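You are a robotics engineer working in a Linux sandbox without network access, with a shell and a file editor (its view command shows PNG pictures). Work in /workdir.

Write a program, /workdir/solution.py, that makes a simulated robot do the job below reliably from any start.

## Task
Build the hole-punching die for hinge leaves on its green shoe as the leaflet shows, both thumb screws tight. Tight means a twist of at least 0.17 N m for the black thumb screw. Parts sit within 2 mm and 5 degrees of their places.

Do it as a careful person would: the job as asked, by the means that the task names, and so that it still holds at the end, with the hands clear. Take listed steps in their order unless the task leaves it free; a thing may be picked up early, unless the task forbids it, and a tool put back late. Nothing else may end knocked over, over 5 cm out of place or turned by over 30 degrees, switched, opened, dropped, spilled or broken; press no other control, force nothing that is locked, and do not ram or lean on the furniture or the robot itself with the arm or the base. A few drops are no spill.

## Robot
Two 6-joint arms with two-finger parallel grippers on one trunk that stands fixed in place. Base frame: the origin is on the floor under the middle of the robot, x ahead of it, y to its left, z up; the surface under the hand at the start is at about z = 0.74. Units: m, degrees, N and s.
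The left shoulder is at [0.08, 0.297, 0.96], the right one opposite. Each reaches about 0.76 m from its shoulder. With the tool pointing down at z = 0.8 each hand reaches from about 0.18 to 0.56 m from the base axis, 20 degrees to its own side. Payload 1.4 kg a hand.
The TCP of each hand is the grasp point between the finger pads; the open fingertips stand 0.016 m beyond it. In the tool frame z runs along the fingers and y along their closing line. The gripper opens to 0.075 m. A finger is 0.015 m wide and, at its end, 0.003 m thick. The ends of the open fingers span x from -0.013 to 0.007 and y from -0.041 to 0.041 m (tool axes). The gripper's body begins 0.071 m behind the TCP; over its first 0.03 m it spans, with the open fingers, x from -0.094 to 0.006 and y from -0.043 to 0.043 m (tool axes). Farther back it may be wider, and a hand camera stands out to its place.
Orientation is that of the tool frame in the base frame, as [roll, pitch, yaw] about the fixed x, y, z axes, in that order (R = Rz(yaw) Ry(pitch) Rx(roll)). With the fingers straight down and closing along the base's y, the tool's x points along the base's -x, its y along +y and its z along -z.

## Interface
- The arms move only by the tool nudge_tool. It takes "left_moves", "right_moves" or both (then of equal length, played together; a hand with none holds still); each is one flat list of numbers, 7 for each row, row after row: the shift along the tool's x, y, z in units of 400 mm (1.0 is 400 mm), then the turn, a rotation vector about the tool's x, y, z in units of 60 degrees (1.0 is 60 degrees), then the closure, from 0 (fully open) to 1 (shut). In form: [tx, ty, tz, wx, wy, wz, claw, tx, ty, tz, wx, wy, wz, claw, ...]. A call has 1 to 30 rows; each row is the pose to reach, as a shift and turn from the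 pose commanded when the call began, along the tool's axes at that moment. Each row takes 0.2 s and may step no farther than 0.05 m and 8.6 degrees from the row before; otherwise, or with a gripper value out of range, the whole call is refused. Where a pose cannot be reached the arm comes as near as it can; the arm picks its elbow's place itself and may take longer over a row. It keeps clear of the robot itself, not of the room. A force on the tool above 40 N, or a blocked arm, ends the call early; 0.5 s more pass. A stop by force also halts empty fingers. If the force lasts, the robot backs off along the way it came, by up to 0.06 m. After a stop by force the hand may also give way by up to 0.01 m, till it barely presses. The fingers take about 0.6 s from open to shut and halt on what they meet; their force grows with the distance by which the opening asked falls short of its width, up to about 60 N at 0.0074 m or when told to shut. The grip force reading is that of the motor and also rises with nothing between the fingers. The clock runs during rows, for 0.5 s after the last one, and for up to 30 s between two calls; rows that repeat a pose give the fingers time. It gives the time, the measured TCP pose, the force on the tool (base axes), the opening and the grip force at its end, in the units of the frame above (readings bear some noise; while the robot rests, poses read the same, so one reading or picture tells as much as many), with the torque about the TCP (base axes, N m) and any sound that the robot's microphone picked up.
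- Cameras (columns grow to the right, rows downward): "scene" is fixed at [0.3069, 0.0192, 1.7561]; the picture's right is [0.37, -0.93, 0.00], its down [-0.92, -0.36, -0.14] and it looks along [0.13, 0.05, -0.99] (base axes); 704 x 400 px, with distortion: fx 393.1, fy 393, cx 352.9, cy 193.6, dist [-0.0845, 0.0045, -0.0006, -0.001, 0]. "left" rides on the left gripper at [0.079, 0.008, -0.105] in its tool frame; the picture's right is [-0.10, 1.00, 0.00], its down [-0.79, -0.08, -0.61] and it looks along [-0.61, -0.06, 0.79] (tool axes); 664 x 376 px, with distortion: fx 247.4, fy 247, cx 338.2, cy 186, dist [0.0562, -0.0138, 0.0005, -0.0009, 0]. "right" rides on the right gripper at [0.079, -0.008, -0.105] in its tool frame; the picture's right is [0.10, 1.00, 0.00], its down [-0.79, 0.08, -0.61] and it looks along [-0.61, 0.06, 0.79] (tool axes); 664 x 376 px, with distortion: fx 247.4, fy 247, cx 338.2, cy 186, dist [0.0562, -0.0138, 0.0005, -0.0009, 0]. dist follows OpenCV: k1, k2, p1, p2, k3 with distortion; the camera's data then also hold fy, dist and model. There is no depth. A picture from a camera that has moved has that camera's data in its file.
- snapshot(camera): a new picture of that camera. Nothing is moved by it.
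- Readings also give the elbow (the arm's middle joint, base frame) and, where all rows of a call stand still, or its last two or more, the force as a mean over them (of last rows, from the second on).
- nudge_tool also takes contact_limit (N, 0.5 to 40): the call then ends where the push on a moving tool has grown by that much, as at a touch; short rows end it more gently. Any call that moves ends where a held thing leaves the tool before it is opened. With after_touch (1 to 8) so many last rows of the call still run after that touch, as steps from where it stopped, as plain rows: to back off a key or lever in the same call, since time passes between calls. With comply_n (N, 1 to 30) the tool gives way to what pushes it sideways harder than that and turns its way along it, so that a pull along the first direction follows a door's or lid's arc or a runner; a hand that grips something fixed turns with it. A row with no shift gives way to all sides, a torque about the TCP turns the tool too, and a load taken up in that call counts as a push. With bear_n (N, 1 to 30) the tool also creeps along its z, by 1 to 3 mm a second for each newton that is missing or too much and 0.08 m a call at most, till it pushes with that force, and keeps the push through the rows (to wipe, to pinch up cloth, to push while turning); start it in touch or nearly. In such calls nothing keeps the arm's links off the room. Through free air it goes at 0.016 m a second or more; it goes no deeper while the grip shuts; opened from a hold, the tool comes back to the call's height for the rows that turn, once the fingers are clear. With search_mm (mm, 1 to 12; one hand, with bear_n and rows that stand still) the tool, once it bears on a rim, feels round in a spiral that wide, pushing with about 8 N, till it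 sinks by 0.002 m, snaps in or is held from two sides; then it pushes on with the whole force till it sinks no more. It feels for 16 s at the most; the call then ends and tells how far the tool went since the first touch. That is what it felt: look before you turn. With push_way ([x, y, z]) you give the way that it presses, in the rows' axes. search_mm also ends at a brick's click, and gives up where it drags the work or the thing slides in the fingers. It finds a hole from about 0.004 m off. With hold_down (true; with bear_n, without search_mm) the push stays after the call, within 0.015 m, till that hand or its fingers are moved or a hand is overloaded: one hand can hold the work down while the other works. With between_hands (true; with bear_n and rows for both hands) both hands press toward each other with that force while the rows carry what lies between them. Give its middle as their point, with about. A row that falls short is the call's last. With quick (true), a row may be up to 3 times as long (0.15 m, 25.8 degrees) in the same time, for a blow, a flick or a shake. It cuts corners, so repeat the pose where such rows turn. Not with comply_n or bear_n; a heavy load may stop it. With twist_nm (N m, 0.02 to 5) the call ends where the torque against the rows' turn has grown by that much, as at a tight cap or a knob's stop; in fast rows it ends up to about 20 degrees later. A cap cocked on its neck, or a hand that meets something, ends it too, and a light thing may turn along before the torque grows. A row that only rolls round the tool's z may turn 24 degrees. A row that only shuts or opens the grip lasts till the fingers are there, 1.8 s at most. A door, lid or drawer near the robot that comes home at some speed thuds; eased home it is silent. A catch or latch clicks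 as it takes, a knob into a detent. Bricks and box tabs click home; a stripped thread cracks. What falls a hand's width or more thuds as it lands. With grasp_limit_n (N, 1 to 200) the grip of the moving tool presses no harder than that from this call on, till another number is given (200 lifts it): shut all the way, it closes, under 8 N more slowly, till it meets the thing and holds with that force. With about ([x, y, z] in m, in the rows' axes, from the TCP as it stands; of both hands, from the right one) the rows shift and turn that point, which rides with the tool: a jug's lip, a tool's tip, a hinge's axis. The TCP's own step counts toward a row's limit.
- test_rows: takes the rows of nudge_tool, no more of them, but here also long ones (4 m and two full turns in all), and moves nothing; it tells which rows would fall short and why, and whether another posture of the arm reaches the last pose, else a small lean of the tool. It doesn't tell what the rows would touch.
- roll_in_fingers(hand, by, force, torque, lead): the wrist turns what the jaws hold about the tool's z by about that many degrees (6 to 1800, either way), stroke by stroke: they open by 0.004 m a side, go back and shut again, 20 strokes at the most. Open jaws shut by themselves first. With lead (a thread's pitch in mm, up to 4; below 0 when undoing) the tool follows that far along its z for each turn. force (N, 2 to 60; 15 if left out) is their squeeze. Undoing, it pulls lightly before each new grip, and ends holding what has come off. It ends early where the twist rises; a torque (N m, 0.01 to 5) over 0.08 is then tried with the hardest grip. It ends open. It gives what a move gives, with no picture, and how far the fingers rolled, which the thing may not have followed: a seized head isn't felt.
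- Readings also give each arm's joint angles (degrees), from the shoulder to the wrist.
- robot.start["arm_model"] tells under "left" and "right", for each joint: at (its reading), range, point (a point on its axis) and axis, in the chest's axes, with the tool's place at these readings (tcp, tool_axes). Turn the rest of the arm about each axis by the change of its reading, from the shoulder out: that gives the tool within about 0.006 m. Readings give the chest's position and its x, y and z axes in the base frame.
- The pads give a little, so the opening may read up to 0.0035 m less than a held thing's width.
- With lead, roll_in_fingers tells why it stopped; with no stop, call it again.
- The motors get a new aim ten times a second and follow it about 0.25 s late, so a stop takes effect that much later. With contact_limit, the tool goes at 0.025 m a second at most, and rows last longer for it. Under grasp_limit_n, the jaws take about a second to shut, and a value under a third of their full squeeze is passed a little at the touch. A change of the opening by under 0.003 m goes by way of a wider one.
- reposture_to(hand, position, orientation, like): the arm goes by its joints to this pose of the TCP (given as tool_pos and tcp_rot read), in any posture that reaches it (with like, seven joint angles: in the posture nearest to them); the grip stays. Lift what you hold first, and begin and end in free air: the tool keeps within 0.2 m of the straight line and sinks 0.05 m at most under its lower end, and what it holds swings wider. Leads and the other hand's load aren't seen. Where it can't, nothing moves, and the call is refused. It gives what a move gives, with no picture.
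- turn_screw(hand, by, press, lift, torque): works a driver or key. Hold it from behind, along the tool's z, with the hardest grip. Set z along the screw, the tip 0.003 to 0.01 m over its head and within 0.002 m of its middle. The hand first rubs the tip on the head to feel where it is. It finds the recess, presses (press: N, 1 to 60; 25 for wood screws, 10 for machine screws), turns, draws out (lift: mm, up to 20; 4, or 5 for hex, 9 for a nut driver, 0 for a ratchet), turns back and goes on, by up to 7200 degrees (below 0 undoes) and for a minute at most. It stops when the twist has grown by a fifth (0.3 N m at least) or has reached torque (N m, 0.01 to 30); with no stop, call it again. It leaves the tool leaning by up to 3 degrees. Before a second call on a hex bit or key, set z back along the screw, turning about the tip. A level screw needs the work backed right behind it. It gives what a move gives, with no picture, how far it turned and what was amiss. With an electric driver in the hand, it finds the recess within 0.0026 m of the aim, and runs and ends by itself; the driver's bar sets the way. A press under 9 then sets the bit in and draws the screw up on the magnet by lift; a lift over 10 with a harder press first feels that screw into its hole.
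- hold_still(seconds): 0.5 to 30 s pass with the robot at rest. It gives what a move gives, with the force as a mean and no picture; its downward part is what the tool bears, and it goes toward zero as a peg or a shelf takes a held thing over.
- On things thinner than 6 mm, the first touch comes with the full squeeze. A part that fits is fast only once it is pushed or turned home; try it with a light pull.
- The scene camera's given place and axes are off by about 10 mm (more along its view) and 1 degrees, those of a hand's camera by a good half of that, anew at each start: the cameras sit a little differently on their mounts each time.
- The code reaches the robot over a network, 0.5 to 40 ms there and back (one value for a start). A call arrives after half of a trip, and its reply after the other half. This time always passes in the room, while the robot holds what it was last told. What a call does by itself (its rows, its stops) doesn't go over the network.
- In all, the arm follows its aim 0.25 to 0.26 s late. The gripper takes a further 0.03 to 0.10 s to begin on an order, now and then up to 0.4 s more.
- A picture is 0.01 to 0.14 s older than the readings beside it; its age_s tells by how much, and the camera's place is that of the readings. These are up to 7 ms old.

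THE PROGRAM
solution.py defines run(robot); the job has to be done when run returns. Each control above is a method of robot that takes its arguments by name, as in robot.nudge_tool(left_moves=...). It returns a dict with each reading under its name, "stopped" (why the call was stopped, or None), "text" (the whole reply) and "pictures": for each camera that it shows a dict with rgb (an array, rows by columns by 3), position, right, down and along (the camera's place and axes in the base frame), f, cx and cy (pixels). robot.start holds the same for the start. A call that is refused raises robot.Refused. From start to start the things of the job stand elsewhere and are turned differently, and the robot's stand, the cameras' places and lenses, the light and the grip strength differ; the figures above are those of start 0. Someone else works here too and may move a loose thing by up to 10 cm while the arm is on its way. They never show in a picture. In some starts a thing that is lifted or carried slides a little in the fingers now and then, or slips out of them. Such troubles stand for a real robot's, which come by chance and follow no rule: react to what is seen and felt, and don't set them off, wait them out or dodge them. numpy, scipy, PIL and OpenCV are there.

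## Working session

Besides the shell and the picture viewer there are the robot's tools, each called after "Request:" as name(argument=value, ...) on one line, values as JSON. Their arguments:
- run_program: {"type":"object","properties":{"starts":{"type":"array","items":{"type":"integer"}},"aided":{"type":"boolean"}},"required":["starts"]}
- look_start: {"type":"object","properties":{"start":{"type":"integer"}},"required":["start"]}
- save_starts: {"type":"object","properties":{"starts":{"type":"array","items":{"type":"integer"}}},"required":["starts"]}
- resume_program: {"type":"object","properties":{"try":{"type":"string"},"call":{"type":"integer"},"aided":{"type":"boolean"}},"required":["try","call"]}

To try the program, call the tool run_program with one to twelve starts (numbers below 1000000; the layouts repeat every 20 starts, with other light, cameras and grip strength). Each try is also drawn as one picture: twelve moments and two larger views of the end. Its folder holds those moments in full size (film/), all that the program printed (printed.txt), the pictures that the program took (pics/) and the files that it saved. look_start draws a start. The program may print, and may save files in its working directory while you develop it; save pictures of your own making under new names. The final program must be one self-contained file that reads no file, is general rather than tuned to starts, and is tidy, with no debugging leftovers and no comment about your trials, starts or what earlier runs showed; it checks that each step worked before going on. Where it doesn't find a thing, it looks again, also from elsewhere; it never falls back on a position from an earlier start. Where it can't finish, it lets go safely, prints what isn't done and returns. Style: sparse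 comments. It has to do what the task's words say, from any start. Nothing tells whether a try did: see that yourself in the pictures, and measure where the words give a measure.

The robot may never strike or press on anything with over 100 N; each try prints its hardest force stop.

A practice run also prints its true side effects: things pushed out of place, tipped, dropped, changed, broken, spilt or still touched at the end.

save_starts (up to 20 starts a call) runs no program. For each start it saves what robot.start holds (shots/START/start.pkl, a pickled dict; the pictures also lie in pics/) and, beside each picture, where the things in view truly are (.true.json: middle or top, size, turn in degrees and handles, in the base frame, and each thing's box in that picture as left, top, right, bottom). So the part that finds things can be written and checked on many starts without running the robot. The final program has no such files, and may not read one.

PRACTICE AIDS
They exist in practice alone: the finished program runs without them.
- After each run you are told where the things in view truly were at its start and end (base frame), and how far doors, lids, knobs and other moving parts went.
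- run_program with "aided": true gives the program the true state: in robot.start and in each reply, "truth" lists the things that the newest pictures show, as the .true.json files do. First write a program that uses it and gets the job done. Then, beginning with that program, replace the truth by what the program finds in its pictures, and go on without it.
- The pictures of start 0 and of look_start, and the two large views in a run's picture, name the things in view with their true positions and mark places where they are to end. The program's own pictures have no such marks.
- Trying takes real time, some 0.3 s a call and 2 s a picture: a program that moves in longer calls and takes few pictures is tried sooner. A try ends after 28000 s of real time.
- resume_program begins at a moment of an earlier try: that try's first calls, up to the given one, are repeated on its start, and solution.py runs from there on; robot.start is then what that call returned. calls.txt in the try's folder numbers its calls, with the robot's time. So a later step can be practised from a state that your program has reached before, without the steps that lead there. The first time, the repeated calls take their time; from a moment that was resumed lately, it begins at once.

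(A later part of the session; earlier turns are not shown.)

```bash
cd /workdir; mkdir -p w; python3 -c "
import cv2, numpy as np
ims=[cv2.imread(f'shots/{i}/pics/000_scene.png') for i in range(20)]
print([i.shape for i in ims])
for k in range(4):
    g=[cv2.resize(i,(704,400)) for i in ims[k*6:k*6+6]]
    while len(g)<6: g.append(np.zeros_like(g[0]))
    cv2.imwrite(f'w/scenes{k}.png',np.vstack([np.hstack(g[0:2]),np.hstack(g[2:4]),np.hstack(g[4:6])]))
a=ims[0][0:130,300:540]
cv2.imwrite('w/leaf.png',cv2.resize(a,None,fx=6,fy=6,interpolation=cv2.INTER_CUBIC))
"
python3 - <<'E'
import json
for i in range(20):
    th={}
    for c in ['scene','left','right']:
        for t in json.load(open(f'/workdir/shots/{i}/pics/000_{c}.true.json'))['things']:
            th[(t['name'],tuple(t['centre']))]=t
    print('---',i, len(th))
    for k,t in sorted(th.items()):
        print('  ',t['name'],t['centre'],t['size'],t['yaw'],t['tilt'],t['foot_top_z'], {a:b for a,b in t.items() if a not in ('name','centre','size','yaw','tilt','foot_top_z','box')} or '')
E
```

```text
[(400, 704, 3), (400, 704, 3), (400, 704, 3), (400, 704, 3), (400, 704, 3), (400, 704, 3), (400, 704, 3), (400, 704, 3), (400, 704, 3), (400, 704, 3), (400, 704, 3), (400, 704, 3), (400, 704, 3), (400, 704, 3), (400, 704, 3), (400, 704, 3), (400, 704, 3), (400, 704, 3), (400, 704, 3), (400, 704, 3)]
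--- 0 16
   black die plate [0.416, -0.271, 0.763] [0.114, 0.04, 0.01] -92.0 0 [0.758, 0.768] 
   black thumb screw [0.338, 0.311, 0.759] [0.025, 0.025, 0.039] 18.0 0 [0.74, 0.779] 
   blue top plate [0.57, -0.114, 0.754] [0.174, 0.042, 0.015] -99.0 2 [0.743, 0.765] 
   dowel [0.535, 0.225, 0.766] [0.008, 0.008, 0.036] -90.0 0 [0.748, 0.784] 
   dowel [0.535, 0.27, 0.766] [0.008, 0.008, 0.036] -90.0 0 [0.748, 0.784] 
   gold die bush [0.325, 0.253, 0.749] [0.014, 0.014, 0.019] 68.0 0 [0.74, 0.759] 
   gold die bush [0.606, 0.023, 0.749] [0.014, 0.014, 0.019] 16.0 0 [0.74, 0.759] 
   gold die bush [0.666, 0.104, 0.749] [0.014, 0.014, 0.019] -34.0 0 [0.74, 0.759] 
   guide pillar [0.535, 0.32, 0.794] [0.012, 0.012, 0.092] -90.0 0 [0.748, 0.84] 
   guide pillar [0.535, 0.38, 0.794] [0.012, 0.012, 0.092] -90.0 0 [0.748, 0.84] 
   hole punch [0.37, 0.261, 0.76] [0.012, 0.012, 0.041] 102.0 0 [0.74, 0.781] 
   hole punch [0.375, 0.056, 0.76] [0.012, 0.012, 0.041] 165.0 0 [0.74, 0.781] 
   hole punch [0.449, 0.025, 0.76] [0.012, 0.012, 0.041] -137.0 0 [0.74, 0.781] 
   red die spring [0.327, 0.079, 0.763] [0.023, 0.023, 0.046] 47.0 0 [0.74, 0.786] 
   red die spring [0.594, 0.181, 0.763] [0.023, 0.023, 0.046] 21.0 0 [0.74, 0.786] 
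   silver punch plate [0.485, -0.247, 0.763] [0.174, 0.042, 0.01] -86.0 0 [0.758, 0.768] 
--- 1 16
   black die plate [0.413, -0.189, 0.763] [0.114, 0.04, 0.01] -90.0 0 [0.758, 0.768] 
   black thumb screw [0.387, 0.159, 0.759] [0.025, 0.025, 0.039] 117.0 0 [0.74, 0.779] 
   blue top plate [0.346, -0.005, 0.747] [0.174, 0.042, 0.015] -80.0 0 [0.74, 0.755] 
   dowel [0.535, 0.275, 0.766] [0.008, 0.008, 0.036] -90.0 0 [0.748, 0.784] 
   dowel [0.535, 0.32, 0.766] [0.008, 0.008, 0.036] -90.0 0 [0.748, 0.784] 
   gold die bush [0.313, -0.121, 0.749] [0.014, 0.014, 0.019] 12.0 0 [0.74, 0.759] 
   gold die bush [0.45, 0.246, 0.749] [0.014, 0.014, 0.019] -152.0 0 [0.74, 0.759] 
   gold die bush [0.621, 0.061, 0.749] [0.014, 0.014, 0.019] 54.0 0 [0.74, 0.759] 
   guide pillar [0.535, 0.37, 0.794] [0.012, 0.012, 0.092] -90.0 0 [0.748, 0.84] 
   guide pillar [0.535, 0.43, 0.794] [0.012, 0.012, 0.092] -90.0 0 [0.748, 0.84] 
   hole punch [0.329, 0.395, 0.76] [0.012, 0.012, 0.041] -32.0 0 [0.74, 0.781] 
   hole punch [0.544, 0.231, 0.745] [0.012, 0.012, 0.041] -106.0 85 [0.735, 0.755] 
   hole punch [0.551, 0.04, 0.765] [0.012, 0.012, 0.041] -52.0 0 [0.745, 0.786] 
   red die spring [0.412, -0.059, 0.763] [0.023, 0.023, 0.046] -103.0 0 [0.74, 0.786] 
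   red die spring [0.61, 0.448, 0.763] [0.023, 0.023, 0.046] 81.0 0 [0.74, 0.786] 
   silver punch plate [0.506, -0.193, 0.763] [0.174, 0.042, 0.01] -82.0 0 [0.758, 0.768] 
--- 2 16
   black die plate [0.419, -0.283, 0.763] [0.114, 0.04, 0.01] -91.0 0 [0.758, 0.768] 
   black thumb screw [0.345, 0.235, 0.759] [0.025, 0.025, 0.039] 117.0 0 [0.74, 0.779] 
   blue top plate [0.59, -0.125, 0.752] [0.174, 0.042, 0.015] 65.0 3 [0.74, 0.764] 
   dowel [0.535, 0.175, 0.766] [0.008, 0.008, 0.036] -90.0 0 [0.748, 0.784] 
   dowel [0.535, 0.22, 0.766] [0.008, 0.008, 0.036] -90.0 0 [0.748, 0.784] 
   gold die bush [0.322, -0.076, 0.749] [0.014, 0.014, 0.019] -135.0 0 [0.74, 0.759] 
   gold die bush [0.365, -0.104, 0.749] [0.014, 0.014, 0.019] 28.0 0 [0.74, 0.759] 
   gold die bush [0.398, -0.07, 0.749] [0.014, 0.014, 0.019] 90.0 0 [0.74, 0.759] 
   guide pillar [0.535, 0.27, 0.794] [0.012, 0.012, 0.092] -90.0 0 [0.748, 0.84] 
   guide pillar [0.535, 0.33, 0.794] [0.012, 0.012, 0.092] -90.0 0 [0.748, 0.84] 
   hole punch [0.3, 0.191, 0.76] [0.012, 0.012, 0.041] 68.0 0 [0.74, 0.781] 
   hole punch [0.379, 0.102, 0.76] [0.012, 0.012, 0.041] 179.0 0 [0.74, 0.781] 
   hole punch [0.463, 0.123, 0.76] [0.012, 0.012, 0.041] -142.0 0 [0.74, 0.781] 
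   red die spring [0.33, -0.011, 0.763] [0.023, 0.023, 0.046] -46.0 0 [0.74, 0.786] 
   red die spring [0.403, -0.031, 0.763] [0.023, 0.023, 0.046] -69.0 0 [0.74, 0.786] 
   silver punch plate [0.486, -0.303, 0.763] [0.174, 0.042, 0.01] -91.0 0 [0.758, 0.768] 
--- 3 16
   black die plate [0.424, -0.389, 0.763] [0.114, 0.04, 0.01] -93.0 0 [0.758, 0.768] 
   black thumb screw [0.384, -0.075, 0.759] [0.025, 0.025, 0.039] -36.0 0 [0.74, 0.779] 
   blue top plate [0.627, -0.472, 0.754] [0.174, 0.042, 0.015] 19.0 4 [0.74, 0.769] 
   dowel [0.535, 0.075, 0.766] [0.008, 0.008, 0.036] -90.0 0 [0.748, 0.784] 
   dowel [0.535, 0.12, 0.766] [0.008, 0.008, 0.036] -90.0 0 [0.748, 0.784] 
   gold die bush [0.416, -0.244, 0.749] [0.014, 0.014, 0.019] -27.0 0 [0.74, 0.759] 
   gold die bush [0.527, 0.03, 0.749] [0.014, 0.014, 0.019] 103.0 0 [0.74, 0.759] 
   gold die bush [0.652, -0.307, 0.749] [0.014, 0.014, 0.019] -11.0 0 [0.74, 0.759] 
   guide pillar [0.535, 0.17, 0.794] [0.012, 0.012, 0.092] -90.0 0 [0.748, 0.84] 
   guide pillar [0.535, 0.23, 0.794] [0.012, 0.012, 0.092] -90.0 0 [0.748, 0.84] 
   hole punch [0.368, -0.034, 0.76] [0.012, 0.012, 0.041] 81.0 0 [0.74, 0.781] 
   hole punch [0.369, 0.209, 0.76] [0.012, 0.012, 0.041] 62.0 0 [0.74, 0.781] 
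   hole punch [0.63, 0.049, 0.76] [0.012, 0.012, 0.041] -40.0 0 [0.74, 0.781] 
   red die spring [0.317, 0.137, 0.763] [0.023, 0.023, 0.046] -59.0 0 [0.74, 0.786] 
   red die spring [0.386, 0.051, 0.763] [0.023, 0.023, 0.046] -68.0 0 [0.74, 0.786] 
   silver punch plate [0.492, -0.389, 0.763] [0.174, 0.042, 0.01] -85.0 0 [0.758, 0.768] 
--- 4 16
   black die plate [0.47, -0.345, 0.763] [0.114, 0.04, 0.01] -90.0 0 [0.758, 0.768] 
   black thumb screw [0.41, 0.304, 0.759] [0.025, 0.025, 0.039] 178.0 0 [0.74, 0.779] 
   blue top plate [0.429, -0.153, 0.747] [0.174, 0.042, 0.015] 97.0 0 [0.74, 0.755] 
   dowel [0.585, 0.125, 0.766] [0.008, 0.008, 0.036] -90.0 0 [0.748, 0.784] 
   dowel [0.585, 0.17, 0.766] [0.008, 0.008, 0.036] -90.0 0 [0.748, 0.784] 
   gold die bush [0.435, -0.037, 0.749] [0.014, 0.014, 0.019] -37.0 0 [0.74, 0.759] 
   gold die bush [0.646, -0.152, 0.749] [0.014, 0.014, 0.019] 46.0 0 [0.74, 0.759] 
   gold die bush [0.706, -0.126, 0.749] [0.014, 0.014, 0.019] -147.0 0 [0.74, 0.759] 
   guide pillar [0.585, 0.22, 0.794] [0.012, 0.012, 0.092] -90.0 0 [0.748, 0.84] 
   guide pillar [0.585, 0.28, 0.794] [0.012, 0.012, 0.092] -90.0 0 [0.748, 0.84] 
   hole punch [0.413, 0.227, 0.76] [0.012, 0.012, 0.041] 99.0 0 [0.74, 0.781] 
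   hole punch [0.491, -0.093, 0.76] [0.012, 0.012, 0.041] 46.0 0 [0.74, 0.781] 
   hole punch [0.652, 0.049, 0.76] [0.012, 0.012, 0.041] 71.0 0 [0.74, 0.781] 
   red die spring [0.33, -0.185, 0.763] [0.023, 0.023, 0.046] -7.0 0 [0.74, 0.786] 
   red die spring [0.372, 0.045, 0.763] [0.023, 0.023, 0.046] -43.0 0 [0.74, 0.786] 
   silver punch plate [0.537, -0.349, 0.763] [0.174, 0.042, 0.01] -90.0 0 [0.758, 0.768] 
--- 5 16
   black die plate [0.354, -0.352, 0.763] [0.114, 0.04, 0.01] -81.0 0 [0.758, 0.768] 
   black thumb screw [0.624, 0.248, 0.759] [0.025, 0.025, 0.039] 84.0 0 [0.74, 0.779] 
   blue top plate [0.292, -0.156, 0.747] [0.174, 0.042, 0.015] -81.0 0 [0.74, 0.755] 
   dowel [0.435, 0.125, 0.766] [0.008, 0.008, 0.036] -90.0 0 [0.748, 0.784] 
   dowel [0.435, 0.17, 0.766] [0.008, 0.008, 0.036] -90.0 0 [0.748, 0.784] 
   gold die bush [0.241, -0.124, 0.749] [0.014, 0.014, 0.019] 70.0 0 [0.74, 0.759] 
   gold die bush [0.244, -0.034, 0.749] [0.014, 0.014, 0.019] -177.0 0 [0.74, 0.759] 
   gold die bush [0.453, 0.093, 0.749] [0.014, 0.014, 0.019] -48.0 0 [0.74, 0.759] 
   guide pillar [0.435, 0.22, 0.794] [0.012, 0.012, 0.092] -90.0 0 [0.748, 0.84] 
   guide pillar [0.435, 0.28, 0.794] [0.012, 0.012, 0.092] -90.0 0 [0.748, 0.84] 
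   hole punch [0.21, 0.105, 0.76] [0.012, 0.012, 0.041] 62.0 0 [0.74, 0.781] 
   hole punch [0.297, 0.157, 0.76] [0.012, 0.012, 0.041] 59.0 0 [0.74, 0.781] 
   hole punch [0.496, 0.208, 0.76] [0.012, 0.012, 0.041] 21.0 0 [0.74, 0.781] 
   red die spring [0.209, 0.048, 0.763] [0.023, 0.023, 0.046] 14.0 0 [0.74, 0.786] 
   red die spring [0.499, 0.148, 0.763] [0.023, 0.023, 0.046] 155.0 0 [0.74, 0.786] 
   silver punch plate [0.448, -0.337, 0.763] [0.174, 0.042, 0.01] -87.0 0 [0.758, 0.768] 
--- 6 16
   black die plate [0.322, -0.397, 0.763] [0.114, 0.04, 0.01] -91.0 0 [0.758, 0.768] 
   black thumb screw [0.237, 0.007, 0.759] [0.025, 0.025, 0.039] -121.0 0 [0.74, 0.779] 
   blue top plate [0.492, -0.294, 0.758] [0.174, 0.042, 0.015] -121.0 7 [0.74, 0.776] 
   dowel [0.435, 0.075, 0.766] [0.008, 0.008, 0.036] -90.0 0 [0.748, 0.784] 
   dowel [0.435, 0.12, 0.766] [0.008, 0.008, 0.036] -90.0 0 [0.748, 0.784] 
   gold die bush [0.272, 0.089, 0.749] [0.014, 0.014, 0.019] 135.0 0 [0.74, 0.759] 
   gold die bush [0.276, -0.144, 0.749] [0.014, 0.014, 0.019] -112.0 0 [0.74, 0.759] 
   gold die bush [0.31, -0.181, 0.749] [0.014, 0.014, 0.019] -56.0 0 [0.74, 0.759] 
   guide pillar [0.435, 0.17, 0.794] [0.012, 0.012, 0.092] -90.0 0 [0.748, 0.84] 
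   guide pillar [0.435, 0.23, 0.794] [0.012, 0.012, 0.092] -90.0 0 [0.748, 0.84] 
   hole punch [0.224, -0.058, 0.76] [0.012, 0.012, 0.041] 107.0 0 [0.74, 0.781] 
   hole punch [0.279, -0.012, 0.76] [0.012, 0.012, 0.041] 104.0 0 [0.74, 0.781] 
   hole punch [0.328, -0.133, 0.76] [0.012, 0.012, 0.041] 15.0 0 [0.74, 0.781] 
   red die spring [0.243, 0.178, 0.763] [0.023, 0.023, 0.046] -78.0 0 [0.74, 0.786] 
   red die spring [0.532, -0.045, 0.763] [0.023, 0.023, 0.046] 110.0 0 [0.74, 0.786] 
   silver punch plate [0.389, -0.386, 0.763] [0.174, 0.042, 0.01] -89.0 0 [0.758, 0.768] 
--- 7 16
   black die plate [0.37, -0.245, 0.763] [0.114, 0.04, 0.01] -90.0 0 [0.758, 0.768] 
   black thumb screw [0.502, 0.108, 0.764] [0.025, 0.025, 0.039] -140.0 0 [0.745, 0.784] 
   blue top plate [0.579, -0.141, 0.752] [0.174, 0.042, 0.015] -81.0 13 [0.74, 0.764] 
   dowel [0.485, 0.225, 0.766] [0.008, 0.008, 0.036] -90.0 0 [0.748, 0.784] 
   dowel [0.485, 0.27, 0.766] [0.008, 0.008, 0.036] -90.0 0 [0.748, 0.784] 
   gold die bush [0.269, -0.27, 0.749] [0.014, 0.014, 0.019] -157.0 0 [0.74, 0.759] 
   gold die bush [0.279, 0.129, 0.749] [0.014, 0.014, 0.019] 82.0 0 [0.74, 0.759] 
   gold die bush [0.393, 0.083, 0.749] [0.014, 0.014, 0.019] -36.0 0 [0.74, 0.759] 
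   guide pillar [0.485, 0.32, 0.794] [0.012, 0.012, 0.092] -90.0 0 [0.748, 0.84] 
   guide pillar [0.485, 0.38, 0.794] [0.012, 0.012, 0.092] -90.0 0 [0.748, 0.84] 
   hole punch [0.256, 0.305, 0.76] [0.012, 0.012, 0.041] -60.0 0 [0.74, 0.781] 
   hole punch [0.319, -0.023, 0.76] [0.012, 0.012, 0.041] 173.0 0 [0.74, 0.781] 
   hole punch [0.323, 0.141, 0.76] [0.012, 0.012, 0.041] 178.0 0 [0.74, 0.781] 
   red die spring [0.331, -0.075, 0.763] [0.023, 0.023, 0.046] 151.0 0 [0.74, 0.786] 
   red die spring [0.558, 0.074, 0.763] [0.023, 0.023, 0.046] -164.0 0 [0.74, 0.786] 
   silver punch plate [0.442, -0.243, 0.763] [0.174, 0.042, 0.01] -100.0 0 [0.758, 0.768] 
--- 8 16
   black die plate [0.421, -0.334, 0.763] [0.114, 0.04, 0.01] -93.0 0 [0.758, 0.768] 
   black thumb screw [0.3, 0.135, 0.759] [0.025, 0.025, 0.039] 7.0 0 [0.74, 0.779] 
   blue top plate [0.574, -0.32, 0.765] [0.174, 0.042, 0.015] 74.0 0 [0.758, 0.773] 
   dowel [0.535, 0.125, 0.766] [0.008, 0.008, 0.036] -90.0 0 [0.748, 0.784] 
   dowel [0.535, 0.17, 0.766] [0.008, 0.008, 0.036] -90.0 0 [0.748, 0.784] 
   gold die bush [0.367, -0.092, 0.749] [0.014, 0.014, 0.019] 62.0 0 [0.74, 0.759] 
   gold die bush [0.416, -0.167, 0.749] [0.014, 0.014, 0.019] 76.0 0 [0.74, 0.759] 
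   gold die bush [0.59, -0.179, 0.749] [0.014, 0.014, 0.019] 137.0 0 [0.74, 0.759] 
   guide pillar [0.535, 0.22, 0.794] [0.012, 0.012, 0.092] -90.0 0 [0.748, 0.84] 
   guide pillar [0.535, 0.28, 0.794] [0.012, 0.012, 0.092] -90.0 0 [0.748, 0.84] 
   hole punch [0.393, 0.009, 0.76] [0.012, 0.012, 0.041] -176.0 0 [0.74, 0.781] 
   hole punch [0.425, -0.062, 0.76] [0.012, 0.012, 0.041] 52.0 0 [0.74, 0.781] 
   hole punch [0.636, 0.078, 0.76] [0.012, 0.012, 0.041] 154.0 0 [0.74, 0.781] 
   red die spring [0.318, 0.278, 0.763] [0.023, 0.023, 0.046] 143.0 0 [0.74, 0.786] 
   red die spring [0.598, -0.044, 0.763] [0.023, 0.023, 0.046] -108.0 0 [0.74, 0.786] 
   silver punch plate [0.491, -0.353, 0.763] [0.174, 0.042, 0.01] -89.0 0 [0.758, 0.768] 
--- 9 16
   black die plate [0.436, -0.241, 0.763] [0.114, 0.04, 0.01] -92.0 0 [0.758, 0.768] 
   black thumb screw [0.603, 0.039, 0.759] [0.025, 0.025, 0.039] 70.0 0 [0.74, 0.779] 
   blue top plate [0.337, -0.218, 0.752] [0.174, 0.042, 0.015] -106.0 12 [0.74, 0.763] 
   dowel [0.535, 0.225, 0.766] [0.008, 0.008, 0.036] -90.0 0 [0.748, 0.784] 
   dowel [0.535, 0.27, 0.766] [0.008, 0.008, 0.036] -90.0 0 [0.748, 0.784] 
   gold die bush [0.38, 0.112, 0.749] [0.014, 0.014, 0.019] 116.0 0 [0.74, 0.759] 
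   gold die bush [0.403, 0.034, 0.749] [0.014, 0.014, 0.019] -111.0 0 [0.74, 0.759] 
   gold die bush [0.445, -0.134, 0.749] [0.014, 0.014, 0.019] 30.0 0 [0.74, 0.759] 
   guide pillar [0.535, 0.32, 0.794] [0.012, 0.012, 0.092] -90.0 0 [0.748, 0.84] 
   guide pillar [0.535, 0.38, 0.794] [0.012, 0.012, 0.092] -90.0 0 [0.748, 0.84] 
   hole punch [0.362, -0.003, 0.76] [0.012, 0.012, 0.041] -153.0 0 [0.74, 0.781] 
   hole punch [0.369, 0.304, 0.76] [0.012, 0.012, 0.041] 125.0 0 [0.74, 0.781] 
   hole punch [0.672, 0.09, 0.76] [0.012, 0.012, 0.041] -102.0 0 [0.74, 0.781] 
   red die spring [0.317, 0.0, 0.763] [0.023, 0.023, 0.046] 137.0 0 [0.74, 0.786] 
   red die spring [0.584, 0.168, 0.763] [0.023, 0.023, 0.046] 42.0 0 [0.74, 0.786] 
   silver punch plate [0.512, -0.238, 0.763] [0.174, 0.042, 0.01] -87.0 0 [0.758, 0.768] 
--- 10 16
   black die plate [0.417, -0.345, 0.763] [0.114, 0.04, 0.01] -89.0 0 [0.758, 0.768] 
   black thumb screw [0.362, -0.017, 0.759] [0.025, 0.025, 0.039] -33.0 0 [0.74, 0.779] 
   blue top plate [0.333, -0.199, 0.747] [0.174, 0.042, 0.015] -87.0 0 [0.74, 0.755] 
   dowel [0.535, 0.125, 0.766] [0.008, 0.008, 0.036] -90.0 0 [0.748, 0.784] 
   dowel [0.535, 0.17, 0.766] [0.008, 0.008, 0.036] -90.0 0 [0.748, 0.784] 
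   gold die bush [0.281, -0.212, 0.749] [0.014, 0.014, 0.019] -157.0 0 [0.74, 0.759] 
   gold die bush [0.334, -0.299, 0.749] [0.014, 0.014, 0.019] 57.0 0 [0.74, 0.759] 
   gold die bush [0.385, -0.096, 0.749] [0.014, 0.014, 0.019] -116.0 0 [0.74, 0.759] 
   guide pillar [0.535, 0.22, 0.794] [0.012, 0.012, 0.092] -90.0 0 [0.748, 0.84] 
   guide pillar [0.535, 0.28, 0.794] [0.012, 0.012, 0.092] -90.0 0 [0.748, 0.84] 
   hole punch [0.367, 0.024, 0.76] [0.012, 0.012, 0.041] 139.0 0 [0.74, 0.781] 
   hole punch [0.596, 0.113, 0.76] [0.012, 0.012, 0.041] -179.0 0 [0.74, 0.781] 
   hole punch [0.672, 0.155, 0.76] [0.012, 0.012, 0.041] 144.0 0 [0.74, 0.781] 
   red die spring [0.572, 0.173, 0.763] [0.023, 0.023, 0.046] 124.0 0 [0.74, 0.786] 
   red die spring [0.624, 0.053, 0.763] [0.023, 0.023, 0.046] 158.0 0 [0.74, 0.786] 
   silver punch plate [0.5, -0.339, 0.763] [0.174, 0.042, 0.01] -92.0 0 [0.758, 0.768] 
--- 11 16
   black die plate [0.376, -0.404, 0.763] [0.114, 0.04, 0.01] -86.0 0 [0.758, 0.768] 
   black thumb screw [0.313, 0.15, 0.759] [0.025, 0.025, 0.039] -30.0 0 [0.74, 0.779] 
   blue top plate [0.574, -0.406, 0.76] [0.174, 0.042, 0.015] 9.0 14 [0.74, 0.779] 
   dowel [0.485, 0.075, 0.766] [0.008, 0.008, 0.036] -90.0 0 [0.748, 0.784] 
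   dowel [0.485, 0.12, 0.766] [0.008, 0.008, 0.036] -90.0 0 [0.748, 0.784] 
   gold die bush [0.257, -0.308, 0.749] [0.014, 0.014, 0.019] -71.0 0 [0.74, 0.759] 
   gold die bush [0.266, -0.194, 0.749] [0.014, 0.014, 0.019] 46.0 0 [0.74, 0.759] 
   gold die bush [0.389, 0.034, 0.749] [0.014, 0.014, 0.019] 39.0 0 [0.74, 0.759] 
   guide pillar [0.485, 0.17, 0.794] [0.012, 0.012, 0.092] -90.0 0 [0.748, 0.84] 
   guide pillar [0.485, 0.23, 0.794] [0.012, 0.012, 0.092] -90.0 0 [0.748, 0.84] 
   hole punch [0.282, -0.13, 0.76] [0.012, 0.012, 0.041] 151.0 0 [0.74, 0.781] 
   hole punch [0.343, 0.004, 0.76] [0.012, 0.012, 0.041] -117.0 0 [0.74, 0.781] 
   hole punch [0.409, 0.293, 0.76] [0.012, 0.012, 0.041] -75.0 0 [0.74, 0.781] 
   red die spring [0.291, -0.092, 0.763] [0.023, 0.023, 0.046] -96.0 0 [0.74, 0.786] 
   red die spring [0.553, -0.115, 0.763] [0.023, 0.023, 0.046] -178.0 0 [0.74, 0.786] 
   silver punch plate [0.445, -0.395, 0.763] [0.174, 0.042, 0.01] -90.0 0 [0.758, 0.768] 
--- 12 16
   black die plate [0.338, -0.388, 0.763] [0.114, 0.04, 0.01] -92.0 0 [0.758, 0.768] 
   black thumb screw [0.21, 0.089, 0.759] [0.025, 0.025, 0.039] 114.0 0 [0.74, 0.779] 
   blue top plate [0.496, -0.442, 0.764] [0.174, 0.042, 0.015] -113.0 10 [0.743, 0.786] 
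   dowel [0.435, 0.075, 0.766] [0.008, 0.008, 0.036] -90.0 0 [0.748, 0.784] 
   dowel [0.435, 0.12, 0.766] [0.008, 0.008, 0.036] -90.0 0 [0.748, 0.784] 
   gold die bush [0.246, -0.256, 0.749] [0.014, 0.014, 0.019] -128.0 0 [0.74, 0.759] 
   gold die bush [0.306, -0.031, 0.749] [0.014, 0.014, 0.019] 10.0 0 [0.74, 0.759] 
   gold die bush [0.342, -0.196, 0.749] [0.014, 0.014, 0.019] 179.0 0 [0.74, 0.759] 
   guide pillar [0.435, 0.17, 0.794] [0.012, 0.012, 0.092] -90.0 0 [0.748, 0.84] 
   guide pillar [0.435, 0.23, 0.794] [0.012, 0.012, 0.092] -90.0 0 [0.748, 0.84] 
   hole punch [0.47, 0.224, 0.76] [0.012, 0.012, 0.041] 157.0 0 [0.74, 0.781] 
   hole punch [0.517, -0.024, 0.76] [0.012, 0.012, 0.041] 8.0 0 [0.74, 0.781] 
   hole punch [0.53, -0.072, 0.76] [0.012, 0.012, 0.041] -160.0 0 [0.74, 0.781] 
   red die spring [0.247, 0.193, 0.763] [0.023, 0.023, 0.046] 18.0 0 [0.74, 0.786] 
   red die spring [0.28, -0.165, 0.763] [0.023, 0.023, 0.046] -29.0 0 [0.74, 0.786] 
   silver punch plate [0.403, -0.392, 0.763] [0.174, 0.042, 0.01] -91.0 0 [0.758, 0.768] 
--- 13 16
   black die plate [0.316, -0.246, 0.763] [0.114, 0.04, 0.01] -89.0 0 [0.758, 0.768] 
   black thumb screw [0.258, 0.184, 0.759] [0.025, 0.025, 0.039] -103.0 0 [0.74, 0.779] 
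   blue top plate [0.284, -0.064, 0.75] [0.174, 0.042, 0.015] 42.0 2 [0.74, 0.76] 
   dowel [0.435, 0.225, 0.766] [0.008, 0.008, 0.036] -90.0 0 [0.748, 0.784] 
   dowel [0.435, 0.27, 0.766] [0.008, 0.008, 0.036] -90.0 0 [0.748, 0.784] 
   gold die bush [0.235, -0.21, 0.749] [0.014, 0.014, 0.019] -113.0 0 [0.74, 0.759] 
   gold die bush [0.465, -0.124, 0.749] [0.014, 0.014, 0.019] -48.0 0 [0.74, 0.759] 
   gold die bush [0.61, 0.2, 0.749] [0.014, 0.014, 0.019] -109.0 0 [0.74, 0.759] 
   guide pillar [0.435, 0.32, 0.794] [0.012, 0.012, 0.092] -90.0 0 [0.748, 0.84] 
   guide pillar [0.435, 0.38, 0.794] [0.012, 0.012, 0.092] -90.0 0 [0.748, 0.84] 
   hole punch [0.226, 0.144, 0.76] [0.012, 0.012, 0.041] 29.0 0 [0.74, 0.781] 
   hole punch [0.348, 0.177, 0.76] [0.012, 0.012, 0.041] 112.0 0 [0.74, 0.781] 
   hole punch [0.465, 0.297, 0.76] [0.012, 0.012, 0.041] 100.0 16 [0.739, 0.782] 
   red die spring [0.299, 0.13, 0.763] [0.023, 0.023, 0.046] -79.0 0 [0.74, 0.786] 
   red die spring [0.513, 0.145, 0.763] [0.023, 0.023, 0.046] -136.0 0 [0.74, 0.786] 
   silver punch plate [0.451, -0.252, 0.763] [0.174, 0.042, 0.01] -87.0 0 [0.758, 0.768] 
--- 14 16
   black die plate [0.368, -0.204, 0.763] [0.114, 0.04, 0.01] -89.0 0 [0.758, 0.768] 
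   black thumb screw [0.399, 0.24, 0.759] [0.025, 0.025, 0.039] -167.0 0 [0.74, 0.779] 
   blue top plate [0.304, -0.085, 0.747] [0.174, 0.042, 0.015] 90.0 0 [0.74, 0.755] 
   dowel [0.485, 0.275, 0.766] [0.008, 0.008, 0.036] -90.0 0 [0.748, 0.784] 
   dowel [0.485, 0.32, 0.766] [0.008, 0.008, 0.036] -90.0 0 [0.748, 0.784] 
   gold die bush [0.258, 0.249, 0.749] [0.014, 0.014, 0.019] 158.0 0 [0.74, 0.759] 
   gold die bush [0.327, 0.05, 0.749] [0.014, 0.014, 0.019] -120.0 0 [0.74, 0.759] 
   gold die bush [0.352, 0.001, 0.749] [0.014, 0.014, 0.019] -87.0 0 [0.74, 0.759] 
   guide pillar [0.485, 0.37, 0.794] [0.012, 0.012, 0.092] -90.0 0 [0.748, 0.84] 
   guide pillar [0.485, 0.43, 0.794] [0.012, 0.012, 0.092] -90.0 0 [0.748, 0.84] 
   hole punch [0.301, 0.108, 0.76] [0.012, 0.012, 0.041] 90.0 0 [0.74, 0.781] 
   hole punch [0.581, 0.236, 0.76] [0.012, 0.012, 0.041] 73.0 0 [0.74, 0.781] 
   hole punch [0.624, 0.147, 0.76] [0.012, 0.012, 0.041] -111.0 0 [0.74, 0.781] 
   red die spring [0.337, 0.417, 0.763] [0.023, 0.023, 0.046] 92.0 0 [0.74, 0.786] 
   red die spring [0.344, 0.209, 0.763] [0.023, 0.023, 0.046] 44.0 0 [0.74, 0.786] 
   silver punch plate [0.438, -0.194, 0.763] [0.174, 0.042, 0.01] -83.0 0 [0.758, 0.768] 
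--- 15 16
   black die plate [0.42, -0.345, 0.763] [0.114, 0.04, 0.01] -90.0 0 [0.758, 0.768] 
   black thumb screw [0.637, 0.323, 0.759] [0.025, 0.025, 0.039] -123.0 0 [0.74, 0.779] 
   blue top plate [0.579, -0.307, 0.765] [0.174, 0.042, 0.015] 91.0 0 [0.758, 0.773] 
   dowel [0.535, 0.125, 0.766] [0.008, 0.008, 0.036] -90.0 0 [0.748, 0.784] 
   dowel [0.535, 0.17, 0.766] [0.008, 0.008, 0.036] -90.0 0 [0.748, 0.784] 
   gold die bush [0.34, -0.023, 0.749] [0.014, 0.014, 0.019] -54.0 0 [0.74, 0.759] 
   gold die bush [0.575, 0.079, 0.749] [0.014, 0.014, 0.019] 103.0 0 [0.74, 0.759] 
   gold die bush [0.617, -0.041, 0.749] [0.014, 0.014, 0.019] 15.0 0 [0.74, 0.759] 
   guide pillar [0.535, 0.22, 0.794] [0.012, 0.012, 0.092] -90.0 0 [0.748, 0.84] 
   guide pillar [0.535, 0.28, 0.794] [0.012, 0.012, 0.092] -90.0 0 [0.748, 0.84] 
   hole punch [0.337, 0.154, 0.76] [0.012, 0.012, 0.041] 43.0 0 [0.74, 0.781] 
   hole punch [0.374, -0.108, 0.76] [0.012, 0.012, 0.041] 136.0 0 [0.74, 0.781] 
   hole punch [0.431, 0.032, 0.76] [0.012, 0.012, 0.041] 11.0 0 [0.74, 0.781] 
   red die spring [0.317, 0.233, 0.763] [0.023, 0.023, 0.046] 124.0 0 [0.74, 0.786] 
   red die spring [0.401, -0.063, 0.763] [0.023, 0.023, 0.046] -85.0 0 [0.74, 0.786] 
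   silver punch plate [0.509, -0.347, 0.763] [0.174, 0.042, 0.01] -93.0 0 [0.758, 0.768] 
--- 16 16
   black die plate [0.37, -0.345, 0.763] [0.114, 0.04, 0.01] -90.0 0 [0.758, 0.768] 
   black thumb screw [0.557, 0.041, 0.759] [0.025, 0.025, 0.039] -160.0 0 [0.74, 0.779] 
   blue top plate [0.506, -0.281, 0.763] [0.174, 0.042, 0.015] 92.0 7 [0.745, 0.781] 
   dowel [0.485, 0.125, 0.766] [0.008, 0.008, 0.036] -90.0 0 [0.748, 0.784] 
   dowel [0.485, 0.17, 0.766] [0.008, 0.008, 0.036] -90.0 0 [0.748, 0.784] 
   gold die bush [0.278, -0.329, 0.749] [0.014, 0.014, 0.019] 12.0 0 [0.74, 0.759] 
   gold die bush [0.347, -0.131, 0.749] [0.014, 0.014, 0.019] -30.0 0 [0.74, 0.759] 
   gold die bush [0.559, -0.038, 0.749] [0.014, 0.014, 0.019] 12.0 0 [0.74, 0.759] 
   guide pillar [0.485, 0.22, 0.794] [0.012, 0.012, 0.092] -90.0 0 [0.748, 0.84] 
   guide pillar [0.485, 0.28, 0.794] [0.012, 0.012, 0.092] -90.0 0 [0.748, 0.84] 
   hole punch [0.246, 0.195, 0.76] [0.012, 0.012, 0.041] -102.0 0 [0.74, 0.781] 
   hole punch [0.259, 0.073, 0.76] [0.012, 0.012, 0.041] 46.0 0 [0.74, 0.781] 
   hole punch [0.5, -0.085, 0.765] [0.012, 0.012, 0.041] -80.0 0 [0.745, 0.786] 
   red die spring [0.435, 0.091, 0.763] [0.023, 0.023, 0.046] -59.0 0 [0.74, 0.786] 
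   red die spring [0.582, -0.129, 0.763] [0.023, 0.023, 0.046] 179.0 0 [0.74, 0.786] 
   silver punch plate [0.445, -0.345, 0.763] [0.174, 0.042, 0.01] -90.0 0 [0.758, 0.768] 
--- 17 16
   black die plate [0.44, -0.169, 0.763] [0.114, 0.04, 0.01] -91.0 0 [0.758, 0.768] 
   black thumb screw [0.37, 0.178, 0.759] [0.025, 0.025, 0.039] 10.0 0 [0.74, 0.779] 
   blue top plate [0.628, -0.183, 0.753] [0.174, 0.042, 0.015] 87.0 12 [0.74, 0.765] 
   dowel [0.535, 0.275, 0.766] [0.008, 0.008, 0.036] -90.0 0 [0.748, 0.784] 
   dowel [0.535, 0.32, 0.766] [0.008, 0.008, 0.036] -90.0 0 [0.748, 0.784] 
   gold die bush [0.335, -0.16, 0.749] [0.014, 0.014, 0.019] -176.0 0 [0.74, 0.759] 
   gold die bush [0.351, 0.035, 0.749] [0.014, 0.014, 0.019] -174.0 0 [0.74, 0.759] 
   gold die bush [0.428, 0.008, 0.749] [0.014, 0.014, 0.019] 1.0 0 [0.74, 0.759] 
   guide pillar [0.535, 0.37, 0.794] [0.012, 0.012, 0.092] -90.0 0 [0.748, 0.84] 
   guide pillar [0.535, 0.43, 0.794] [0.012, 0.012, 0.092] -90.0 0 [0.748, 0.84] 
   hole punch [0.632, 0.363, 0.76] [0.012, 0.012, 0.041] 151.0 0 [0.74, 0.781] 
   hole punch [0.634, 0.251, 0.76] [0.012, 0.012, 0.041] 140.0 0 [0.74, 0.781] 
   hole punch [0.738, 0.294, 0.76] [0.012, 0.012, 0.041] 108.0 0 [0.74, 0.781] 
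   red die spring [0.363, 0.091, 0.763] [0.023, 0.023, 0.046] -158.0 0 [0.74, 0.786] 
   red die spring [0.364, 0.272, 0.763] [0.023, 0.023, 0.046] -26.0 0 [0.74, 0.786] 
   silver punch plate [0.514, -0.186, 0.763] [0.174, 0.042, 0.01] -90.0 0 [0.758, 0.768] 
--- 18 16
   black die plate [0.314, -0.296, 0.763] [0.114, 0.04, 0.01] -89.0 0 [0.758, 0.768] 
   black thumb screw [0.261, 0.097, 0.759] [0.025, 0.025, 0.039] -145.0 0 [0.74, 0.779] 
   blue top plate [0.553, -0.351, 0.753] [0.174, 0.042, 0.015] -132.0 4 [0.74, 0.765] 
   dowel [0.435, 0.175, 0.766] [0.008, 0.008, 0.036] -90.0 0 [0.748, 0.784] 
   dowel [0.435, 0.22, 0.766] [0.008, 0.008, 0.036] -90.0 0 [0.748, 0.784] 
   gold die bush [0.307, 0.109, 0.749] [0.014, 0.014, 0.019] 101.0 0 [0.74, 0.759] 
   gold die bush [0.509, 0.06, 0.749] [0.014, 0.014, 0.019] -19.0 0 [0.74, 0.759] 
   gold die bush [0.522, 0.135, 0.749] [0.014, 0.014, 0.019] -98.0 0 [0.74, 0.759] 
   guide pillar [0.435, 0.27, 0.794] [0.012, 0.012, 0.092] -90.0 0 [0.748, 0.84] 
   guide pillar [0.435, 0.33, 0.794] [0.012, 0.012, 0.092] -90.0 0 [0.748, 0.84] 
   hole punch [0.349, 0.125, 0.76] [0.012, 0.012, 0.041] -106.0 0 [0.74, 0.781] 
   hole punch [0.395, 0.377, 0.76] [0.012, 0.012, 0.041] 43.0 0 [0.74, 0.781] 
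   hole punch [0.433, 0.124, 0.745] [0.012, 0.012, 0.041] -180.0 85 [0.735, 0.755] 
   red die spring [0.298, 0.011, 0.763] [0.023, 0.023, 0.046] 164.0 0 [0.74, 0.786] 
   red die spring [0.546, -0.011, 0.763] [0.023, 0.023, 0.046] -128.0 0 [0.74, 0.786] 
   silver punch plate [0.384, -0.29, 0.763] [0.174, 0.042, 0.01] -92.0 0 [0.758, 0.768] 
--- 19 16
   black die plate [0.378, -0.2, 0.763] [0.114, 0.04, 0.01] -85.0 0 [0.758, 0.768] 
   black thumb screw [0.283, 0.244, 0.759] [0.025, 0.025, 0.039] -170.0 0 [0.74, 0.779] 
   black thumb screw [0.293, 0.19, 0.759] [0.025, 0.025, 0.039] 94.0 0 [0.74, 0.779] 
   blue top plate [0.566, -0.184, 0.766] [0.174, 0.042, 0.015] 87.0 2 [0.758, 0.774] 
   dowel [0.485, 0.275, 0.766] [0.008, 0.008, 0.036] -90.0 0 [0.748, 0.784] 
   dowel [0.485, 0.32, 0.766] [0.008, 0.008, 0.036] -90.0 0 [0.748, 0.784] 
   gold die bush [0.519, -0.044, 0.749] [0.014, 0.014, 0.019] 91.0 0 [0.74, 0.759] 
   gold die bush [0.539, 0.201, 0.749] [0.014, 0.014, 0.019] 148.0 0 [0.74, 0.759] 
   guide pillar [0.485, 0.37, 0.794] [0.012, 0.012, 0.092] -90.0 0 [0.748, 0.84] 
   guide pillar [0.485, 0.43, 0.794] [0.012, 0.012, 0.092] -90.0 0 [0.748, 0.84] 
   hole punch [0.29, 0.103, 0.76] [0.012, 0.012, 0.041] 79.0 0 [0.74, 0.781] 
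   hole punch [0.415, 0.245, 0.76] [0.012, 0.012, 0.041] 25.0 0 [0.74, 0.781] 
   hole punch [0.584, 0.311, 0.76] [0.012, 0.012, 0.041] -59.0 0 [0.74, 0.781] 
   red die spring [0.344, 0.365, 0.763] [0.023, 0.023, 0.046] 84.0 0 [0.74, 0.786] 
   red die spring [0.556, 0.148, 0.763] [0.023, 0.023, 0.046] 4.0 0 [0.74, 0.786] 
   silver punch plate [0.45, -0.191, 0.763] [0.174, 0.042, 0.01] -89.0 0 [0.758, 0.768] 
```

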